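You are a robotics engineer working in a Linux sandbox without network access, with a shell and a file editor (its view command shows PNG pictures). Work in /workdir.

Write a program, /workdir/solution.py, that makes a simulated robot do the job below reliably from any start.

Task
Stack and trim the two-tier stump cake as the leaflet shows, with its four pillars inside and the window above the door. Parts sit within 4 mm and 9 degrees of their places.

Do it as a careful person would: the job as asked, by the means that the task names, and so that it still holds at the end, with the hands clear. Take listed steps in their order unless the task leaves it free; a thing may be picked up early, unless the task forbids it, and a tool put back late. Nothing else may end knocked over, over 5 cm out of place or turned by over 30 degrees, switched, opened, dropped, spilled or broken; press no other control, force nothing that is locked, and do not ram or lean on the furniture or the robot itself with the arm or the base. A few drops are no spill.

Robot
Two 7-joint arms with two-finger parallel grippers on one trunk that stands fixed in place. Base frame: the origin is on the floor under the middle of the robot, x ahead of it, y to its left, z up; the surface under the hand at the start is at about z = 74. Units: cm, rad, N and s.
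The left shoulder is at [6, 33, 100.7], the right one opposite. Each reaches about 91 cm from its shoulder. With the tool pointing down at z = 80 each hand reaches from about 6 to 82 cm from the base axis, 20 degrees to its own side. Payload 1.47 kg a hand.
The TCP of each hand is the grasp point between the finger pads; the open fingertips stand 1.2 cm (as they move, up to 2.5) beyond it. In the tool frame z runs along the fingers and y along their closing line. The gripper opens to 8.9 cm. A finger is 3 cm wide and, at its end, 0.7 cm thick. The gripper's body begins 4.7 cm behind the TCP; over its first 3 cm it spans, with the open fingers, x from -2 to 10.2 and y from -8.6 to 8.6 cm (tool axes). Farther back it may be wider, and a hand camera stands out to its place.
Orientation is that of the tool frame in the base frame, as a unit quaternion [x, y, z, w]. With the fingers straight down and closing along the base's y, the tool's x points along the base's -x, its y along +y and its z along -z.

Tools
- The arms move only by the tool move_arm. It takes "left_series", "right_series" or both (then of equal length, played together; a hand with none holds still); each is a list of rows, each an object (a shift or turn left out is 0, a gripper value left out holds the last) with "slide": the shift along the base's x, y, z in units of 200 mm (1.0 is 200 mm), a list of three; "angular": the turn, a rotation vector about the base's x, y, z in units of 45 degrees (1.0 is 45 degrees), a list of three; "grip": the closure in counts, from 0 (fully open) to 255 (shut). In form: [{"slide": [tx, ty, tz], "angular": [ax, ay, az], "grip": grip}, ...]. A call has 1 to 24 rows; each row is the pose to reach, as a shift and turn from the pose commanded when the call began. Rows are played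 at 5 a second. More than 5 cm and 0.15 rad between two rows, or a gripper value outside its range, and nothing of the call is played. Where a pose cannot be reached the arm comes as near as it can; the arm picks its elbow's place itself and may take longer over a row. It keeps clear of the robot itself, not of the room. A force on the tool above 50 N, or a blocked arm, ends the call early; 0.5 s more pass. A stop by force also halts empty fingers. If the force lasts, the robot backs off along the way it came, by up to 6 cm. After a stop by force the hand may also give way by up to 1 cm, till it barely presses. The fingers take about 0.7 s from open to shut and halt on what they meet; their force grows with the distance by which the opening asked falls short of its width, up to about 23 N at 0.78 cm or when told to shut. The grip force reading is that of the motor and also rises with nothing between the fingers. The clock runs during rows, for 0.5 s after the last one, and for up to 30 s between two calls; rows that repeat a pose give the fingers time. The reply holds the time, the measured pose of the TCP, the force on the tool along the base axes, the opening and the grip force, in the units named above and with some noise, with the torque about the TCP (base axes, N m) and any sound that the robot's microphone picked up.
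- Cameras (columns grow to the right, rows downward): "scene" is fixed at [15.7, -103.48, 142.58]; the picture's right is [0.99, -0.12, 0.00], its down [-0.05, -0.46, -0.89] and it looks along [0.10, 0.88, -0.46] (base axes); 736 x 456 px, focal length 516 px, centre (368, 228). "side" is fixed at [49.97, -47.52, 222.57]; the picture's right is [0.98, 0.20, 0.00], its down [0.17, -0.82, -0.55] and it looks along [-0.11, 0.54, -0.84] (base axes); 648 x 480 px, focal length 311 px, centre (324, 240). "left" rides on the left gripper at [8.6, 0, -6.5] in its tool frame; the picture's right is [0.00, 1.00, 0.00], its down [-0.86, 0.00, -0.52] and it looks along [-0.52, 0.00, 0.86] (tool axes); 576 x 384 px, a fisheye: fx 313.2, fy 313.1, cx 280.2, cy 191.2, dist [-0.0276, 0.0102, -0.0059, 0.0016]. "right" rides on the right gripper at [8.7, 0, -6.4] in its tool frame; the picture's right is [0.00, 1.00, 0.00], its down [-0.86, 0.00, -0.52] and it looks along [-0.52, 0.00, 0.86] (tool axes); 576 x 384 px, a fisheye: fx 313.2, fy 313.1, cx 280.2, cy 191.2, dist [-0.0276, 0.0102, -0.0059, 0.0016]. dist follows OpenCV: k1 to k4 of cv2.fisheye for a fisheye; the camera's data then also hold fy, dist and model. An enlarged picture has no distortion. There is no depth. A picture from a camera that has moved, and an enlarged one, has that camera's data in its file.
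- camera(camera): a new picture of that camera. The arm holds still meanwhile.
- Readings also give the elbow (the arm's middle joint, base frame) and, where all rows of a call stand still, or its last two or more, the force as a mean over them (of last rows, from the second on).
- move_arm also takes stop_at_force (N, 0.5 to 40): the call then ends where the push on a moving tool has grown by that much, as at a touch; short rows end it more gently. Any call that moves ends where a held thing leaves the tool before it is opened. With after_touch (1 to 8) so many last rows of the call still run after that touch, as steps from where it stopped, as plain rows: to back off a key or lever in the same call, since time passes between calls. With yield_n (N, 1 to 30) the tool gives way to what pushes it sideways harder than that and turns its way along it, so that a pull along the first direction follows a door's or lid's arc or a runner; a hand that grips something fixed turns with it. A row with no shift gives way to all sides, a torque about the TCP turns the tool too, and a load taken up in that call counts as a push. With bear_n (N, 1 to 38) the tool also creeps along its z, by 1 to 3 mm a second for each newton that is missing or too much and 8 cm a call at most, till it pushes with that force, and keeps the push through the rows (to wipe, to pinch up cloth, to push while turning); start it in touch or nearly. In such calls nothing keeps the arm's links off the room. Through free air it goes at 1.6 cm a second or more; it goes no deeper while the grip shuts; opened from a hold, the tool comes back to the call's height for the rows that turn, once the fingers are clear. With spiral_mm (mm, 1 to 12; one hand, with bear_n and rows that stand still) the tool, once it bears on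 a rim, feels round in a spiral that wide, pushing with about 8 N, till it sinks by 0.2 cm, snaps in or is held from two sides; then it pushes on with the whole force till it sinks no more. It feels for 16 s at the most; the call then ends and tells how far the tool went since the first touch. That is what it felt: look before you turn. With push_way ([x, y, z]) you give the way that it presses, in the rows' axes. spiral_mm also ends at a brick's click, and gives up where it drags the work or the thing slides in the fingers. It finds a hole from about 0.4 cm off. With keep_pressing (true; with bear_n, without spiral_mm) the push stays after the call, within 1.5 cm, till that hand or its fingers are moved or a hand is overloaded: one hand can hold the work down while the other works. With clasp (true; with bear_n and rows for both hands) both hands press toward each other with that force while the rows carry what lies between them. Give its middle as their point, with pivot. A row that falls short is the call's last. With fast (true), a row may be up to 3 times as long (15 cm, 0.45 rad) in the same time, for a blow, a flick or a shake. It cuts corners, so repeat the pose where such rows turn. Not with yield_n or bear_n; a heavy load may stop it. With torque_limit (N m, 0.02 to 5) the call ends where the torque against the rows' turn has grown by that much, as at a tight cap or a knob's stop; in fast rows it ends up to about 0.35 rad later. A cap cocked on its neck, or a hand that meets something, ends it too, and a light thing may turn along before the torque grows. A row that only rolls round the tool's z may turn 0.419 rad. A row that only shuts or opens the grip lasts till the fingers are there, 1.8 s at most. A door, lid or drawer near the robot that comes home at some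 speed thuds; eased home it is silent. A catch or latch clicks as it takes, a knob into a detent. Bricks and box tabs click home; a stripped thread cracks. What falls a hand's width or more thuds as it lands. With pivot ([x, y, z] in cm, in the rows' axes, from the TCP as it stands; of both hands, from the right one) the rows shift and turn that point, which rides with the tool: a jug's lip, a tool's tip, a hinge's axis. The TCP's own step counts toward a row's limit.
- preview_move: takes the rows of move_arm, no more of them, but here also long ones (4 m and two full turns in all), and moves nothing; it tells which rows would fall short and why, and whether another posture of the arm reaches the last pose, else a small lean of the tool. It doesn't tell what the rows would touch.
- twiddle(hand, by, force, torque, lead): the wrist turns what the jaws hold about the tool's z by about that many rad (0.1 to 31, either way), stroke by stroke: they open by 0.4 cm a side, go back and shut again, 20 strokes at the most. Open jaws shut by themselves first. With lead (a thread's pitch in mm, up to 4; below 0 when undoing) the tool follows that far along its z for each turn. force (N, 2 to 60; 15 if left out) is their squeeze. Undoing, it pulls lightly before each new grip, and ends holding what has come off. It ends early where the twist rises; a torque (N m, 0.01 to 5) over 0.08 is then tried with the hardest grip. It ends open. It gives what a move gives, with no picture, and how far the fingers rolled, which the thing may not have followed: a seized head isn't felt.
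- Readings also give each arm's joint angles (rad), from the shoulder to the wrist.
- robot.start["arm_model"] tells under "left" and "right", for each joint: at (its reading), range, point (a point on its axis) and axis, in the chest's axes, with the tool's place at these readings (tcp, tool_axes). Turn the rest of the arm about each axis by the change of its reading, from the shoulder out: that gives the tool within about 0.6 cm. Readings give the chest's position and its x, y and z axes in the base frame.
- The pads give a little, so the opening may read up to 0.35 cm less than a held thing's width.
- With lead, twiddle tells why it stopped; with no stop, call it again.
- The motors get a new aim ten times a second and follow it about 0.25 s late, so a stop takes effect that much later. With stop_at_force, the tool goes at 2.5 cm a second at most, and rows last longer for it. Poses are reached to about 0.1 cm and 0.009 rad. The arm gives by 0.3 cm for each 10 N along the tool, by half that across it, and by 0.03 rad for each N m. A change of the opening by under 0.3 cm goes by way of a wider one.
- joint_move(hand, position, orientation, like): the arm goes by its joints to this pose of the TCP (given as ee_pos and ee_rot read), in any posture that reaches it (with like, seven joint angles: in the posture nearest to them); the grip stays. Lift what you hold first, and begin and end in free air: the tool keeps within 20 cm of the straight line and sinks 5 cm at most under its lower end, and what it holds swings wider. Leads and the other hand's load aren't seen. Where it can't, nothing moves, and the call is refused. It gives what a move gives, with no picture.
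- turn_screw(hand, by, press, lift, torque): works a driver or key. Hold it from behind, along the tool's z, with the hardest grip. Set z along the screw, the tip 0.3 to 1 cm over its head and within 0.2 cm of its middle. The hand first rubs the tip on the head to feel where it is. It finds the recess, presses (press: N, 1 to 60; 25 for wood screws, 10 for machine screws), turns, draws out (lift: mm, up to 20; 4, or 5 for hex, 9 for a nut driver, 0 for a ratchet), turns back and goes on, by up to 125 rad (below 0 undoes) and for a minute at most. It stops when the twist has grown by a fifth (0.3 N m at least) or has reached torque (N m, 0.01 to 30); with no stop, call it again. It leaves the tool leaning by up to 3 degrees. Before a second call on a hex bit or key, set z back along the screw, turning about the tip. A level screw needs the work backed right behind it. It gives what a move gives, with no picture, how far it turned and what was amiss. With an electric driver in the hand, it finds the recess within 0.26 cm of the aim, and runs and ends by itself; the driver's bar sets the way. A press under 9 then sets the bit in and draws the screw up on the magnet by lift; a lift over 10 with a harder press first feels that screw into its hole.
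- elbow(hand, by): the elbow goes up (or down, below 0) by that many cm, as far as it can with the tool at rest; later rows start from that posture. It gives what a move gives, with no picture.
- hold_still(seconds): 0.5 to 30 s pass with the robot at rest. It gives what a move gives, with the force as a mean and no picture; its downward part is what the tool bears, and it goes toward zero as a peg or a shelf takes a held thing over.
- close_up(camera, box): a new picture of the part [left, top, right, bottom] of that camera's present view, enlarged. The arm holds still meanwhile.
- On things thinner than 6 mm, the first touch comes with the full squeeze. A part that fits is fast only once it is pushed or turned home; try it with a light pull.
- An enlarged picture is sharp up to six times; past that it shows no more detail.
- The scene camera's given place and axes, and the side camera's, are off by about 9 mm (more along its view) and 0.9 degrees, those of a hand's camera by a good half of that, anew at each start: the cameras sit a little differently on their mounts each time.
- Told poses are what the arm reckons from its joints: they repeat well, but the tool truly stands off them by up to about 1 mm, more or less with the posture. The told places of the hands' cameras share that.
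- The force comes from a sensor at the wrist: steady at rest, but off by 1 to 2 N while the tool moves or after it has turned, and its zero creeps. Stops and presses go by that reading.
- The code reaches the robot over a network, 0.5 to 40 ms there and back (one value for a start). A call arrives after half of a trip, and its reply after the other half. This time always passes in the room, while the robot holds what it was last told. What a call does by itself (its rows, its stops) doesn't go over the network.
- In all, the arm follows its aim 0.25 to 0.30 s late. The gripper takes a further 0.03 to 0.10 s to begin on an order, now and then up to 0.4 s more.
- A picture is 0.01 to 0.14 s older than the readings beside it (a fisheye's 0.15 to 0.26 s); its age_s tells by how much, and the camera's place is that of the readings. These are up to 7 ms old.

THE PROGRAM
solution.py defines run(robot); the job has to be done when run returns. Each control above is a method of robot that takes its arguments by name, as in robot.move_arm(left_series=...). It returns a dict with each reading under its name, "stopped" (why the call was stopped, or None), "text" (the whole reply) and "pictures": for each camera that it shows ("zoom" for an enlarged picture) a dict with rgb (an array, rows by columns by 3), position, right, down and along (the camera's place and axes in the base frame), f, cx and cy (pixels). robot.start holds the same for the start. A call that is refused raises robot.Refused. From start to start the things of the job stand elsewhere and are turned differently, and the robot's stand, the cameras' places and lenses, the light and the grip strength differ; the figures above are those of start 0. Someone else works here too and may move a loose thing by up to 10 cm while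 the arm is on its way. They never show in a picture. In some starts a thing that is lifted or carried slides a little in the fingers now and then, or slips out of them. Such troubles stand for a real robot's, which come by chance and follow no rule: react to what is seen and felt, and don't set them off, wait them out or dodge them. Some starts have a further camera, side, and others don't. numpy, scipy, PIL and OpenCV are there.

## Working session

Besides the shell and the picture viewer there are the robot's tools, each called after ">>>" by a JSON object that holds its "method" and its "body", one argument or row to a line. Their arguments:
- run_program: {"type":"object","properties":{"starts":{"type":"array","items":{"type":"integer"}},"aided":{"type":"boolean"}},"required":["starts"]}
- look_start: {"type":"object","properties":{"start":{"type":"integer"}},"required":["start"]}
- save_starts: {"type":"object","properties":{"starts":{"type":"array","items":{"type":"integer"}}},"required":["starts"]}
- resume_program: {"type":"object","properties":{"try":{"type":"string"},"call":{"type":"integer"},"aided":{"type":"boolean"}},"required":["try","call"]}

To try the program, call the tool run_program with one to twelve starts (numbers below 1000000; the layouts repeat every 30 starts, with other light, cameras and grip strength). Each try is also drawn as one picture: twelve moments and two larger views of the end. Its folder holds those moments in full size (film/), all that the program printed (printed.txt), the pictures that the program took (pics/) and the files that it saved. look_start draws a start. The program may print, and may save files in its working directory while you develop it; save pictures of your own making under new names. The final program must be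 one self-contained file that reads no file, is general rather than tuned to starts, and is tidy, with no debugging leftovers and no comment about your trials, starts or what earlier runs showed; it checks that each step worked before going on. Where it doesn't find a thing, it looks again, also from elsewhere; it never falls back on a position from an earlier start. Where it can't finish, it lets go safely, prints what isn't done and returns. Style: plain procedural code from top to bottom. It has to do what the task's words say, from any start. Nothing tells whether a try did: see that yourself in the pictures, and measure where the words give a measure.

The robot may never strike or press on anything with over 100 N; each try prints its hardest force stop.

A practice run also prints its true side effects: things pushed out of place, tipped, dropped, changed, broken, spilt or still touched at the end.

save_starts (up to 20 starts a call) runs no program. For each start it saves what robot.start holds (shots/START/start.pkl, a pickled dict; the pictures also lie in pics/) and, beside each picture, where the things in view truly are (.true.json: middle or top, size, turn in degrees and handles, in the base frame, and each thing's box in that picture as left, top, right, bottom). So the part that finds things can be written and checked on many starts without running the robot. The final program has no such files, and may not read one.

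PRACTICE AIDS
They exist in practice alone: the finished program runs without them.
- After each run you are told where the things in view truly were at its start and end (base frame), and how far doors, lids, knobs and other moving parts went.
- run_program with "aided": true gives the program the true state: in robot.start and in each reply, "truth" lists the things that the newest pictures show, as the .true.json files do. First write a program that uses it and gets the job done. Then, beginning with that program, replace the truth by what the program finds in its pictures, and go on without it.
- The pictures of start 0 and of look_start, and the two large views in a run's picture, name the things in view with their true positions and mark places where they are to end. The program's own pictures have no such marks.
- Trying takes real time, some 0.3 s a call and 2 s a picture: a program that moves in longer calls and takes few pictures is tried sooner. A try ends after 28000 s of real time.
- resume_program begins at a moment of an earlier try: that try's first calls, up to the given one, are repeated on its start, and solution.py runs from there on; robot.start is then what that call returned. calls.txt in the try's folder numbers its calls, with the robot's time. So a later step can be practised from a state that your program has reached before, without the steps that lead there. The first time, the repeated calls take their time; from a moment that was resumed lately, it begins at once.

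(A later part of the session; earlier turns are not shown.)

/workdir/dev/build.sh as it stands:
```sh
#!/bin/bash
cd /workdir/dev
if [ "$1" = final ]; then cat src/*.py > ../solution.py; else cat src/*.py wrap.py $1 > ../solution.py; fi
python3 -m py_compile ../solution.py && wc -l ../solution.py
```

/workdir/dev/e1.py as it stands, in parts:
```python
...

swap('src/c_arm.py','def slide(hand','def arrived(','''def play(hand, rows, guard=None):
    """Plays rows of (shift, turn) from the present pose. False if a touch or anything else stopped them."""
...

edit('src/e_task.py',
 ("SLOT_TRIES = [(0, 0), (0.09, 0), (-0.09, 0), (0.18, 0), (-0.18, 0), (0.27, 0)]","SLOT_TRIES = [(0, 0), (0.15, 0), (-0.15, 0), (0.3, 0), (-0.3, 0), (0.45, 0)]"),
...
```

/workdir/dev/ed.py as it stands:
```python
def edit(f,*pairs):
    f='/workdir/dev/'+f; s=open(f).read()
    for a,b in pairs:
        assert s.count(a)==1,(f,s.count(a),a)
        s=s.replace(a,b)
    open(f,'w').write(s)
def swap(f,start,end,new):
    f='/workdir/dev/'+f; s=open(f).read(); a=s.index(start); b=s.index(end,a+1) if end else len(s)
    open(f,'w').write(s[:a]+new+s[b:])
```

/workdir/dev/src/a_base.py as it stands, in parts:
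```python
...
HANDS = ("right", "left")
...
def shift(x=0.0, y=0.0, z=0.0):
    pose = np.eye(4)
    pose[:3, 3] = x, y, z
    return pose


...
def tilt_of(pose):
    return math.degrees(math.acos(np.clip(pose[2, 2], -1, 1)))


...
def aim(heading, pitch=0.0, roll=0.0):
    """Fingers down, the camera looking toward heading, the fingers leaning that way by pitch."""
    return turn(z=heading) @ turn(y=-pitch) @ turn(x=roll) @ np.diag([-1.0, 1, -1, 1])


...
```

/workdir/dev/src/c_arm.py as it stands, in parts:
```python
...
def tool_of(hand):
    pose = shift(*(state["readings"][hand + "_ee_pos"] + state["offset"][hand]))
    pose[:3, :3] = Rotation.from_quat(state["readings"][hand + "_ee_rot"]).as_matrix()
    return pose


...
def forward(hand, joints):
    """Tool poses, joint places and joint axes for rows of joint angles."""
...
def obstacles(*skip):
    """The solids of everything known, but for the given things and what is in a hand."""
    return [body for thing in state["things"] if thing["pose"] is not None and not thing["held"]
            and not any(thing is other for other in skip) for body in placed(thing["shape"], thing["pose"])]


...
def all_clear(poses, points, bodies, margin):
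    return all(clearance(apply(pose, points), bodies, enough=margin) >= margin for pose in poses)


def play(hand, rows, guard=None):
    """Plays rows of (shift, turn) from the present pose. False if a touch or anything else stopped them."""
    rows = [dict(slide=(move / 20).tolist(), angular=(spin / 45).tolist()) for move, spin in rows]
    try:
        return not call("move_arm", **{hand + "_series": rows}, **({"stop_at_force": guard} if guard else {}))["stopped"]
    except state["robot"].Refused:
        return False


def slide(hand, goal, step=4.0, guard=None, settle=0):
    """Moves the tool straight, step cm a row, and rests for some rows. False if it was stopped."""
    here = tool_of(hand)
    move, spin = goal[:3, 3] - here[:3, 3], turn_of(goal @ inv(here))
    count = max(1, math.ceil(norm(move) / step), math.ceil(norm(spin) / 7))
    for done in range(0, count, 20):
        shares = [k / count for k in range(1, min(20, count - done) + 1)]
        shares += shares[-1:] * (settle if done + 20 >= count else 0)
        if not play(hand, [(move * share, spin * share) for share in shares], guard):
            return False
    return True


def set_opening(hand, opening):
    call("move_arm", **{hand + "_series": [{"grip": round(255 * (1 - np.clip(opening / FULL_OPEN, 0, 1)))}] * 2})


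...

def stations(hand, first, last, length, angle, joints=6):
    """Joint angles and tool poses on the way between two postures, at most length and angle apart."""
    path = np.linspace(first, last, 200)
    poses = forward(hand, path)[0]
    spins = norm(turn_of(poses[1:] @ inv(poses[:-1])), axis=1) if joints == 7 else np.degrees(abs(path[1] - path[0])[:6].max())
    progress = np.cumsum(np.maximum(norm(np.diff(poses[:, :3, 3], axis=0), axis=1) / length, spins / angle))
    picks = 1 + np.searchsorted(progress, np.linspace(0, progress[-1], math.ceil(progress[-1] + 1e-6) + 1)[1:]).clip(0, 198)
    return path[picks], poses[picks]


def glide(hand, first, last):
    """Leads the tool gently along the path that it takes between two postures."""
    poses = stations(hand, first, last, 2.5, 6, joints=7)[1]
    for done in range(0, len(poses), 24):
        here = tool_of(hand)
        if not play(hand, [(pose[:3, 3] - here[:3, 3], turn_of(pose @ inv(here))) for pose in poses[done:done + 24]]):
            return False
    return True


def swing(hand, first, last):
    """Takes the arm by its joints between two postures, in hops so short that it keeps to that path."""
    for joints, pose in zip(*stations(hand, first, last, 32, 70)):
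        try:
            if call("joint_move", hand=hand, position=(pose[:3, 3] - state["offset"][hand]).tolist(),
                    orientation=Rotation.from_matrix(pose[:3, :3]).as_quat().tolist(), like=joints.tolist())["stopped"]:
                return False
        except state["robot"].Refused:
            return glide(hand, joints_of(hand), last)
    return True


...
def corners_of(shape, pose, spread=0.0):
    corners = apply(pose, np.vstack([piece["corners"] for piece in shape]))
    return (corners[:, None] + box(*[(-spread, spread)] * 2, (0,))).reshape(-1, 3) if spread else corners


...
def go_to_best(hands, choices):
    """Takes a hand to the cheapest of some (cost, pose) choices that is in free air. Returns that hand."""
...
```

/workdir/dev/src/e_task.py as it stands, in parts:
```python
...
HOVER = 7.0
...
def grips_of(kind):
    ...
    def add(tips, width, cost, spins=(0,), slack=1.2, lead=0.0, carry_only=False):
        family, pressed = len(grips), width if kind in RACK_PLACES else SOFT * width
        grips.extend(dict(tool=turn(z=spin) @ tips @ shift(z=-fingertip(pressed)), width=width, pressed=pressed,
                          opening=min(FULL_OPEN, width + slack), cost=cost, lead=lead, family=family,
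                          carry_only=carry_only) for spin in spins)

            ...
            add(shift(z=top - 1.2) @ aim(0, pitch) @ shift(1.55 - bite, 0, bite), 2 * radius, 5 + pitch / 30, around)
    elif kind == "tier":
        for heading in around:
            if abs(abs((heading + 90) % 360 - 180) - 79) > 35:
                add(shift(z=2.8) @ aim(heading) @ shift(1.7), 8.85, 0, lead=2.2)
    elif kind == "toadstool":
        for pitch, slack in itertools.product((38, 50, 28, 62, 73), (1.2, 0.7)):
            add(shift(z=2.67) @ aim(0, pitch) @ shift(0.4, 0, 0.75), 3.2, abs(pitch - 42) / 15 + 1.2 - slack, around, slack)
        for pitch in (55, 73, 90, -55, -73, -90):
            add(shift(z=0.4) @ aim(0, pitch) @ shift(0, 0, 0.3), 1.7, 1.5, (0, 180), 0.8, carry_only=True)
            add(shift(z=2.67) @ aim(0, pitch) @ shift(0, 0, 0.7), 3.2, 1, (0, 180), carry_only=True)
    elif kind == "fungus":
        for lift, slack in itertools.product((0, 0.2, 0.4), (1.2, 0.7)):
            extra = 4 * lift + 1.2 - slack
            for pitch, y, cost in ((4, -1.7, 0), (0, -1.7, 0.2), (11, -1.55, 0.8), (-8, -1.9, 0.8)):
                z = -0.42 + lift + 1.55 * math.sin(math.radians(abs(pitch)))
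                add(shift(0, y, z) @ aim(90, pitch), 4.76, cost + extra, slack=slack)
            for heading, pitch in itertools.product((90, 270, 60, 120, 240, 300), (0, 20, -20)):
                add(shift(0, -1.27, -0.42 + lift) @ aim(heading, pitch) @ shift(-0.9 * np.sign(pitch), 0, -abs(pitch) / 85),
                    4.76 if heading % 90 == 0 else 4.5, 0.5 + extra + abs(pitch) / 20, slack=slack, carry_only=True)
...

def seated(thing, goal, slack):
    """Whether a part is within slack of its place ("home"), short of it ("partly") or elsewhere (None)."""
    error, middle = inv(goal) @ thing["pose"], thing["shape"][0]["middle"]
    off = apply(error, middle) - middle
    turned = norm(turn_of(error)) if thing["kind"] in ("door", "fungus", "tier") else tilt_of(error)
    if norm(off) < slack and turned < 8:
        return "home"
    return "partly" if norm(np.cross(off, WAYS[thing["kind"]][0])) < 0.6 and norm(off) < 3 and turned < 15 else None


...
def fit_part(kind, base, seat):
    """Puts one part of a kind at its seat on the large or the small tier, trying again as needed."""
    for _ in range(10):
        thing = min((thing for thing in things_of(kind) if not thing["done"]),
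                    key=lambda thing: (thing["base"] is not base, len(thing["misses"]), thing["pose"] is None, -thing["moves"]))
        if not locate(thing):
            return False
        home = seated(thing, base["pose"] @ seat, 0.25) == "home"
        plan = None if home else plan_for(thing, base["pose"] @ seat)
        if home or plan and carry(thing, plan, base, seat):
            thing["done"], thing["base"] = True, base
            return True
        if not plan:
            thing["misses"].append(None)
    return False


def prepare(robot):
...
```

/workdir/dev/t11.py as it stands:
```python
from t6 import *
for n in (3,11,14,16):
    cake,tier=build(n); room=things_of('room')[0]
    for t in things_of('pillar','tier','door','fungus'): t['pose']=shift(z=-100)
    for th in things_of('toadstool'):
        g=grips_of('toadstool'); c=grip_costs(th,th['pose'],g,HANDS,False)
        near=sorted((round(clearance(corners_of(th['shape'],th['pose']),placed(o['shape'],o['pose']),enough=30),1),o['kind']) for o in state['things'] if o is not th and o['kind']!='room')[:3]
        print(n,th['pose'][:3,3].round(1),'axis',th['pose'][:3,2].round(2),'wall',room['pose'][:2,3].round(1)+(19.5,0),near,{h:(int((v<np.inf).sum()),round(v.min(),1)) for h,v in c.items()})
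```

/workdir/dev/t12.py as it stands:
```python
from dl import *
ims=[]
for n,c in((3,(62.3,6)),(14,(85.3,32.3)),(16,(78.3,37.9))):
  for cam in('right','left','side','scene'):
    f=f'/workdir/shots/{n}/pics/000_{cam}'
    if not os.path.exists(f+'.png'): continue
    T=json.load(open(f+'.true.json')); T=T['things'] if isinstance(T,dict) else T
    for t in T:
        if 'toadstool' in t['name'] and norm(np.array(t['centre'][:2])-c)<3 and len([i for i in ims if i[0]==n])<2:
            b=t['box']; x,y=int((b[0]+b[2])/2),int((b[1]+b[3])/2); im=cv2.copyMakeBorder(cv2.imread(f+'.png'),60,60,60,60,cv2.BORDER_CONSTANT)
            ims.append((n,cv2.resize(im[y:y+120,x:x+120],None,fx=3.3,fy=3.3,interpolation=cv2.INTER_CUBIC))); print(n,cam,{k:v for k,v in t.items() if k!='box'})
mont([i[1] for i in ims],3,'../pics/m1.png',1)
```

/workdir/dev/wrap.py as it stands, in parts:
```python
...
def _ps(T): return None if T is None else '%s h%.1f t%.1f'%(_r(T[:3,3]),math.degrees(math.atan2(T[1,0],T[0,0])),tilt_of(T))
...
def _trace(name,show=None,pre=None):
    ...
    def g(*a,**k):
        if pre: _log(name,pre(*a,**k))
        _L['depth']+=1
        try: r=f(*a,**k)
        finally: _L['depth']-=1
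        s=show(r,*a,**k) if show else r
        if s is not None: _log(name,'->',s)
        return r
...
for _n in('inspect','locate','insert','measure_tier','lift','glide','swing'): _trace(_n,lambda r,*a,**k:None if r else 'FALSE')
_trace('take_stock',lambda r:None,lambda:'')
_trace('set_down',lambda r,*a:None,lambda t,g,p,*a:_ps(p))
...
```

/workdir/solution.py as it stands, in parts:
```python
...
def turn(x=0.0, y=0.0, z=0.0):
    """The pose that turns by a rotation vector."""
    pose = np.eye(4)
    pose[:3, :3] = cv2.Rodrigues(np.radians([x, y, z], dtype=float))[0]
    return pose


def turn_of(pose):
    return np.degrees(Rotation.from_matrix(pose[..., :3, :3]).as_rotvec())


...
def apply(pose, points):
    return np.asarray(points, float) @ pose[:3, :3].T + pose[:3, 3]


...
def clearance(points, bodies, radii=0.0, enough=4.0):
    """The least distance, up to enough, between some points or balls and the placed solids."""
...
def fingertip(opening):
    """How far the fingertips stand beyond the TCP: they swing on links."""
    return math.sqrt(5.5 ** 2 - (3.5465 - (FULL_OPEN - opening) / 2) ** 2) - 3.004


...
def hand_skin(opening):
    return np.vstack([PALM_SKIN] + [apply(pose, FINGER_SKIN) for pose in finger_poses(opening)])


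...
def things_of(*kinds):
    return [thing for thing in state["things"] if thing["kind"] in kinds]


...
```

View /workdir/pics/m1.png

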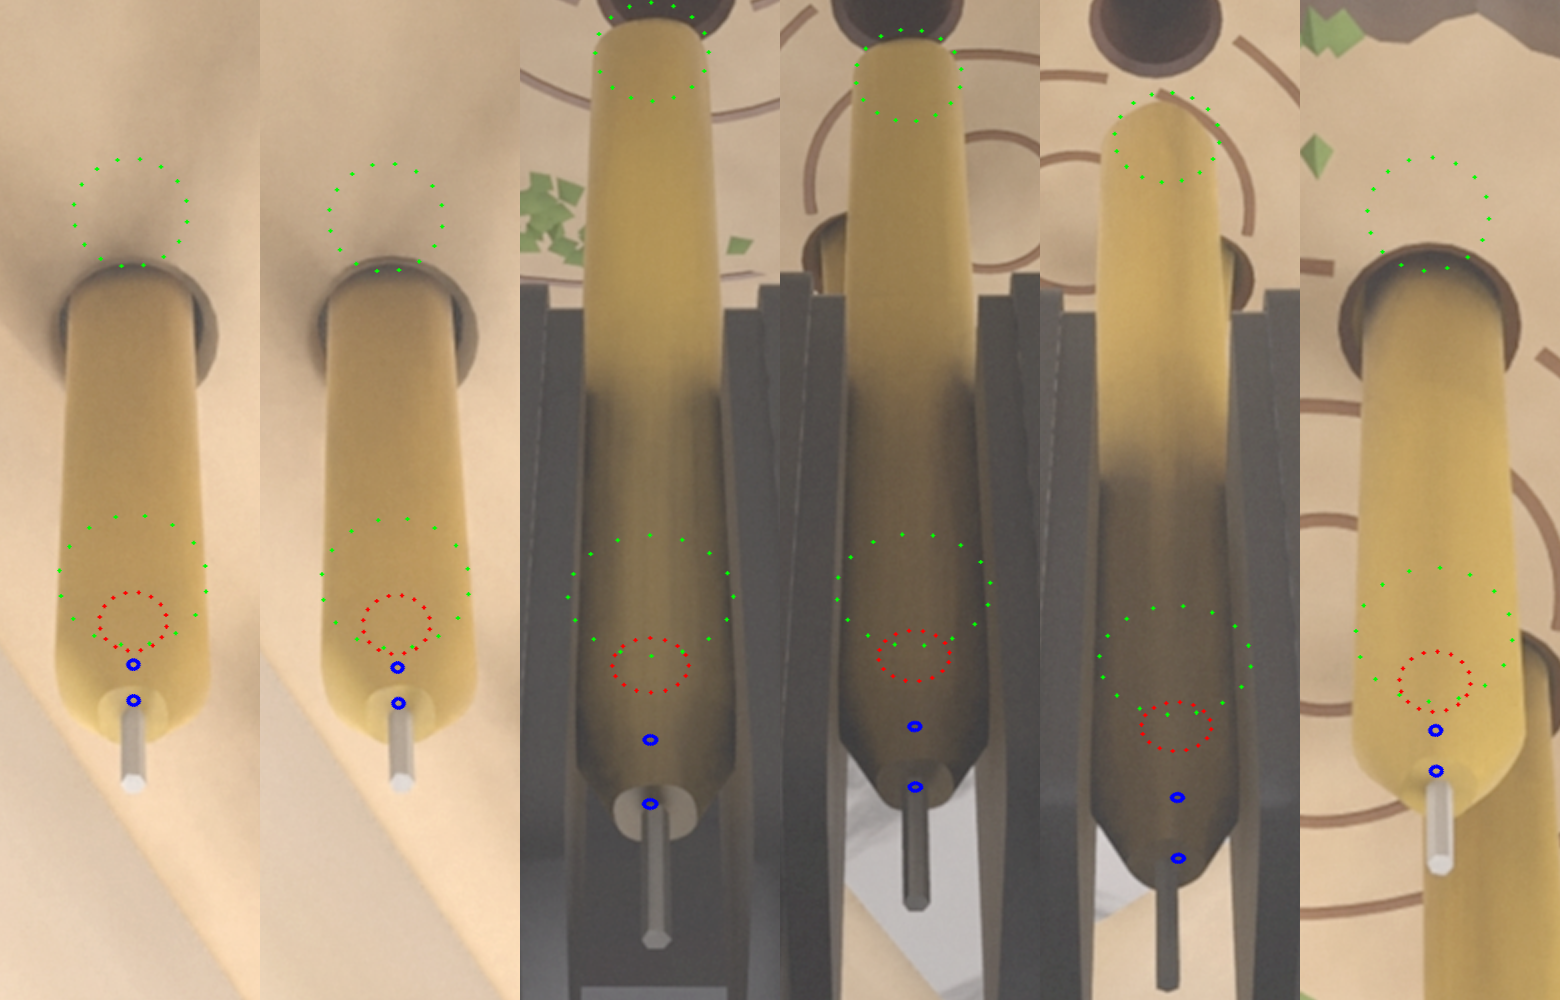

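```bash
cd /workdir/dev && sed -i "s/im=cv2.copyMakeBorder/ok=0<=x<560 and 0<=y<380; x,y=max(0,min(x,560)),max(0,min(y,380)); im=cv2.copyMakeBorder/; s/^            ims.append/            if ok: ims.append/" t12.py && python3 t12.py
```

```text
3 right {'name': 'marzipan toadstool', 'centre': [63.1, 6.1, 75.0], 'size': [3.2, 3.0, 6.1], 'yaw': 100.0, 'tilt': 73, 'foot_top_z': [72.7, 77.4]}
3 side {'name': 'marzipan toadstool', 'centre': [63.1, 6.1, 75.0], 'size': [3.2, 3.0, 6.1], 'yaw': 100.0, 'tilt': 73, 'foot_top_z': [72.7, 77.4]}Traceback (most recent call last):
  File "/workdir/dev/t12.py", line 10, in <module>
    b=t['box']; x,y=int((b[0]+b[2])/2),int((b[1]+b[3])/2); ok=0<=x<560 and 0<=y<380; x,y=max(0,min(x,560)),max(0,min(y,380)); im=cv2.copyMakeBorder(cv2.imread(f+'.png'),60,60,60,60,cv2.BORDER_CONSTANT)
      ~^^^^^^^
KeyError: 'box'
```

View /workdir/pics/m1.png

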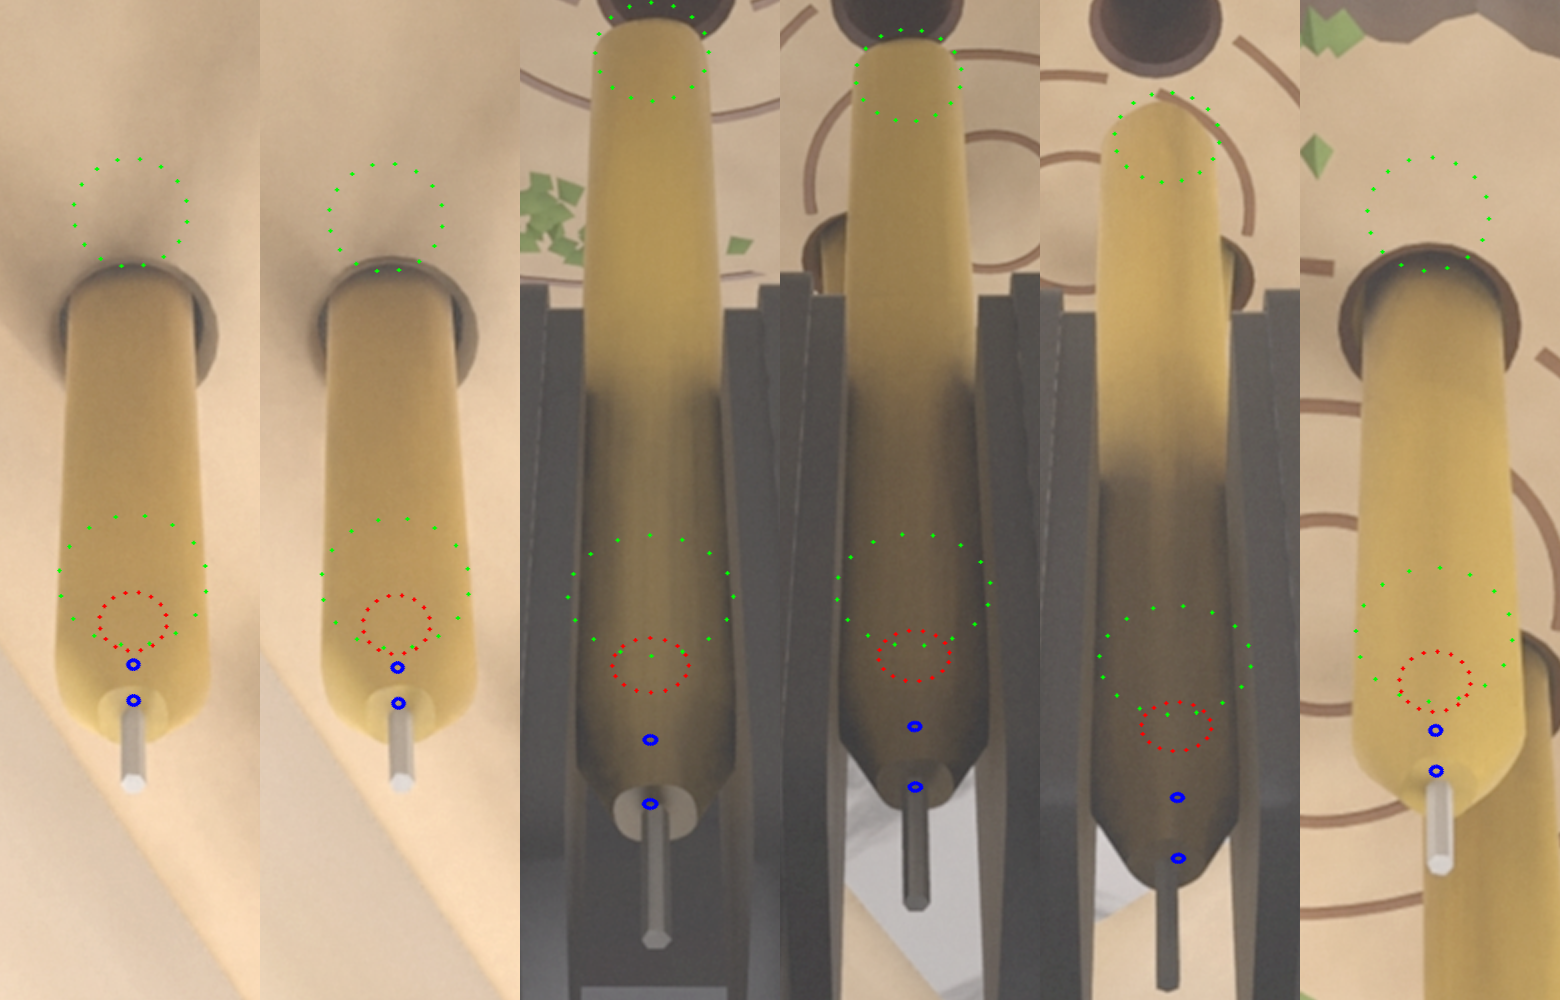

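```bash
cd /workdir/dev && sed -i "s/if 'toadstool' in t\['name'\] and/if 'box' in t and 'toadstool' in t['name'] and/" t12.py && python3 t12.py | cut -c1-140
```

```text
3 right {'name': 'marzipan toadstool', 'centre': [63.1, 6.1, 75.0], 'size': [3.2, 3.0, 6.1], 'yaw': 100.0, 'tilt': 73, 'foot_top_z': [72.7, 
3 side {'name': 'marzipan toadstool', 'centre': [63.1, 6.1, 75.0], 'size': [3.2, 3.0, 6.1], 'yaw': 100.0, 'tilt': 73, 'foot_top_z': [72.7, 7
14 left {'name': 'marzipan toadstool', 'centre': [86.1, 31.9, 75.0], 'size': [3.2, 3.0, 6.1], 'yaw': 62.0, 'tilt': 73, 'foot_top_z': [72.7, 
14 side {'name': 'marzipan toadstool', 'centre': [86.1, 31.9, 75.0], 'size': [3.2, 3.0, 6.1], 'yaw': 62.0, 'tilt': 73, 'foot_top_z': [72.7, 
16 right {'name': 'marzipan toadstool', 'centre': [79.1, 38.2, 75.0], 'size': [3.2, 3.0, 6.1], 'yaw': 112.0, 'tilt': 73, 'foot_top_z': [72.7
16 left {'name': 'marzipan toadstool', 'centre': [79.1, 38.2, 75.0], 'size': [3.2, 3.0, 6.1], 'yaw': 112.0, 'tilt': 73, 'foot_top_z': [72.7,
```

View /workdir/pics/m1.png

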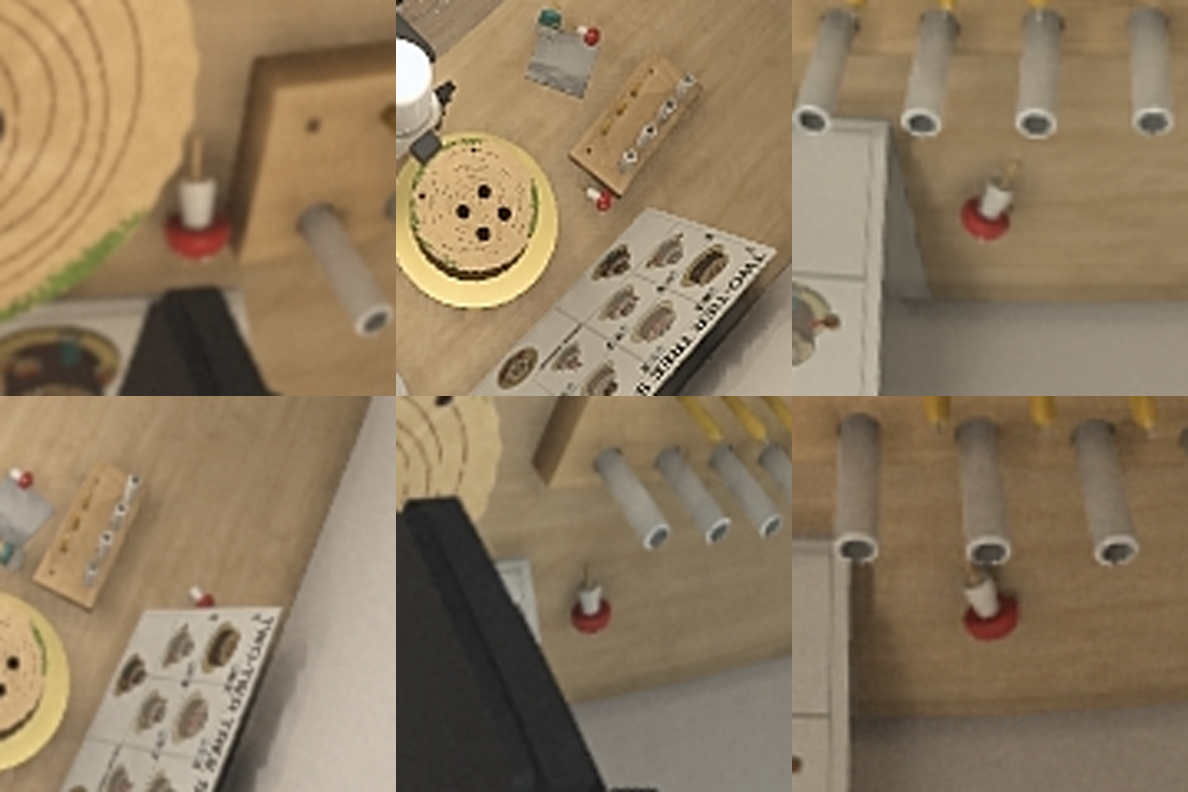

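```bash
cd /workdir/dev && python3 - <<'E'
from ed import *
edit('src/e_task.py',('''        for pitch in (55, 73, 90, -55, -73, -90):
            add(shift(z=0.4) @ aim(0, pitch) @ shift(0, 0, 0.3), 1.7, 1.5, (0, 180), 0.8, carry_only=True)
            add(shift(z=2.67) @ aim(0, pitch) @ shift(0, 0, 0.7), 3.2, 1, (0, 180), carry_only=True)
''','''        for pitch, side in itertools.product((55, 73, 90, 105, 120, 135), (1, -1)):
            if pitch <= 90:
                add(shift(z=0.4) @ aim(0, side * pitch) @ shift(z=0.3), 1.7, 1.5, around, 0.8, carry_only=True)
            add(shift(z=2.67) @ aim(0, side * pitch) @ shift(-0.7 * side * (pitch > 100), 0, 0.6), 3.2, 1, around, carry_only=True)
'''))
E
cat >> t11.py <<'E'
        for h in HANDS:
            k=np.argsort(c[h])[:3]; print('    ',h,[(g[i]['family'],g[i]['carry_only'],round(c[h][i],1),round(180-tilt_of(th['pose']@g[i]['tool']))) for i in k if c[h][i]<np.inf])
E
OMP_NUM_THREADS=1 python3 t11.py | sed 's/np.float64//g' & OMP_NUM_THREADS=1 python3 t6.py 11 14 16 > /tmp/b.txt; wait; cat /tmp/b.txt
```

```text
3 [62.3  6.  74.8] axis [0.94 0.17 0.29] wall [ 91.2 -11. ] [((0.4), 'rack'), ((4.3), 'cake'), ((8.2), 'candle')] {'right': (0, (inf)), 'left': (0, (inf))}
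     right []
     left []
3 [43.  24.6 75.1] axis [0.89 0.02 0.45] wall [ 91.2 -11. ] [((7.5), 'rack'), ((9.7), 'candle'), ((11.6), 'candle')] {'right': (51, (1.4)), 'left': (82, (0.9))}
     right [(360, True, (1.4), 17), (408, True, (1.4), 17), (408, True, (1.4), 10)]
     left [(48, False, (0.9), 18), (0, False, (1.0), 34), (0, False, (1.0), 34)]
11 [39.7 26.2 74.8] axis [-0.55  0.78  0.29] wall [92.9  5.2] [((2.3), 'board'), ((12.4), 'cake'), ((17.1), 'rack')] {'right': (21, (1.3)), 'left': (38, (1.0))}
     right [(408, True, (1.3), 14), (360, True, (1.3), 14), (456, True, (1.4), 17)]
     left [(360, True, (1.0), 0), (408, True, (1.0), 0), (408, True, (1.3), 14)]
11 [77.1 31.  74.8] axis [0.95 0.1  0.29] wall [92.9  5.2] [((7.1), 'rack'), ((14.5), 'candle'), ((14.5), 'candle')] {'right': (0, (inf)), 'left': (3, (3.4))}
     right []
     left [(480, True, (3.4), 17), (432, True, (4.3), 17), (384, True, (4.4), 14)]
14 [85.3 32.3 74.8] axis [ 0.84 -0.45  0.29] wall [99.2  4.5] [((10.9), 'rack'), ((18.1), 'candle'), ((18.5), 'candle')] {'right': (0, (inf)), 'left': (4, (2.6))}
     right []
     left [(600, True, (2.6), 47), (648, True, (3.1), 62), (528, True, (3.3), 32)]
14 [51.7 36.1 75.5] axis [ 0.92 -0.23  0.31] wall [99.2  4.5] [((-0.1), 'board'), ((7.1), 'rack'), ((8.7), 'candle')] {'right': (6, (10.8)), 'left': (95, (1.0))}
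     right [(528, True, (10.8), 44), (552, True, (10.8), 44), (600, True, (11.2), 56)]
     left [(408, True, (1.0), 1), (48, False, (1.1), 26), (408, True, (1.3), 14)]
16 [78.3 37.9 74.8] axis [0.89 0.36 0.29] wall [93.8 10.7] [((9.1), 'rack'), ((16.3), 'candle'), ((16.8), 'candle')] {'right': (0, (inf)), 'left': (4, (3.4))}
     right []
     left [(480, True, (3.4), 17), (432, True, (3.7), 17), (384, True, (4.0), 14)]
16 [40.3 23.7 74.8] axis [ 0.95 -0.05  0.29] wall [93.8 10.7] [((8.1), 'cake'), ((9.0), 'board'), ((12.3), 'rack')] {'right': (24, (1.3)), 'left': (30, (1.0))}
     right [(408, True, (1.3), 14), (360, True, (1.3), 14), (360, True, (1.4), 0)]
     left [(408, True, (1.0), 0), (360, True, (1.3), 14), (408, True, (1.3), 14)]
11 P:l2.1 P:l2.1 P:l2.1 P:l2.1 T:r1.1 D:l3.8 F:l2.1 F:r3.4 F:r2.3 M:l4.2 M:l6.6:r3.0 C:l0.4 C:l0.8 C:l1.4 23s
14 P:l3.0 P:l3.9 P:l2.1 P:l2.4 T:r2.3 D:l2.8 F:r2.1 F:l4.8 F:r2.9 M:l6.0:l3.0 M:l3.7 C:l1.6 C:l2.3 C:l3.8 22s
16 P:l2.1 P:l2.2 P:l2.1 P:l2.1 T:r1.7 D:l3.4 F:r2.1 F:l3.0 F:l4.0 M:l6.7:r3.0 M:l4.6 C:l0.4 C:l0.8 C:l1.4 21s
```

```bash
cd /workdir/dev && python3 - <<'E'
from ed import *
edit('src/c_arm.py',
('def play(hand, rows, guard=None):','def play(hand, rows, **options):'),
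('''**({"stop_at_force": guard} if guard else {}))["stopped"]''','''**options)["stopped"]'''),
('''def slide(hand, goal, step=4.0, guard=None, settle=0):
    """Moves the tool straight, step cm a row, and rests for some rows. False if it was stopped."""
''','''def slide(hand, goal, step=4.0, guard=None, settle=0):
    """Moves the tool straight, step cm a row, and rests for some rows. False if it was stopped.

    With guard, it stops where it meets that force.
    """
'''),
('''for share in shares], guard):''','''for share in shares], **({"stop_at_force": guard} if guard else {})):'''))
swap('src/c_arm.py','def stations(','def glide(','''def stations(hand, first, last, length, angle):
    """Joint angles and tool poses on the way between two postures, at most length and angle apart."""
    path = np.linspace(first, last, 200)
    poses = forward(hand, path)[0]
    progress = np.cumsum(np.maximum(norm(np.diff(poses[:, :3, 3], axis=0), axis=1) / length,
                                    norm(turn_of(poses[1:] @ inv(poses[:-1])), axis=1) / angle))
    marks = np.linspace(0, progress[-1], math.floor(progress[-1]) + 2)[1:]
    picks = 1 + np.searchsorted(progress, marks).clip(0, 198)
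    return path[picks], poses[picks]


''')
edit('src/c_arm.py',("2.5, 6, joints=7)","2.5, 6)"),("stations(hand, first, last, 32, 70)","stations(hand, first, last, 32, 150)"))
edit('src/e_task.py',('''def seated(thing''','''def drag_clear(thing):
    """Draws a part that leaves the fingers no room toward free space, with the shut fingers on its top."""
    corners, choices, moves = corners_of(thing["shape"], thing["pose"]), [], []
    top = corners[corners[:, 2] > corners[:, 2].max() - 0.1].mean(0)
    bodies = [body for body in obstacles(thing, *things_of("board")) if body[1]["colour"] != "table"]
    for heading, back, pitch in itertools.product(range(0, 360, 20), (0, 180), (0, 20, -20)):
        move = turn(z=heading) @ shift(3) @ turn(z=-heading)
        tool = shift(*top) @ aim(heading + back, pitch) @ shift(z=-fingertip(0))
        if all_clear([tool, move @ tool, shift(z=HOVER / 2) @ tool], hand_skin(0), bodies, 0.3):
            farther = norm(abs(apply(move, top)[:2]) - (48, 25))
            choices.append((0.2 * farther + abs(pitch) / 10 - 3 * clearance(apply(move, corners), bodies), shift(z=HOVER) @ tool))
            moves.append(move[:3, 3])
    hand = go_to_best(HANDS, choices) if choices else None
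    if hand:
        above = tool_of(hand)
        move = moves[np.argmin([cost / 100 + norm(pose - above) for cost, pose in choices])]
        set_opening(hand, 0.1)
        if (slide(hand, shift(z=0.6 - HOVER) @ above, step=0.5, guard=4)
                and not slide(hand, shift(z=-0.6 - HOVER) @ above, step=0.08, guard=2.5)):
            play(hand, [(move * k / 10, np.zeros(3)) for k in range(1, 11)], bear_n=3)
            thing["pose"] = shift(*0.7 * move) @ thing["pose"]
        slide(hand, shift(z=HOVER) @ tool_of(hand), step=1.5)


def seated(thing'''),
('''        if not plan:
            thing["misses"].append(None)
''','''        if not plan:
            thing["misses"].append(None)
            if kind != "tier" and not thing["base"]:
                drag_clear(thing)
'''))
edit('wrap.py',("_trace('take_stock'","_trace('drag_clear',lambda r,t:_ps(t['pose']),lambda t:_ps(t['pose']))\n_trace('take_stock'"))
E
./build.sh; python3 -m pyflakes ../solution.py 2>/dev/null | head
```

```text
1741 ../solution.py
```

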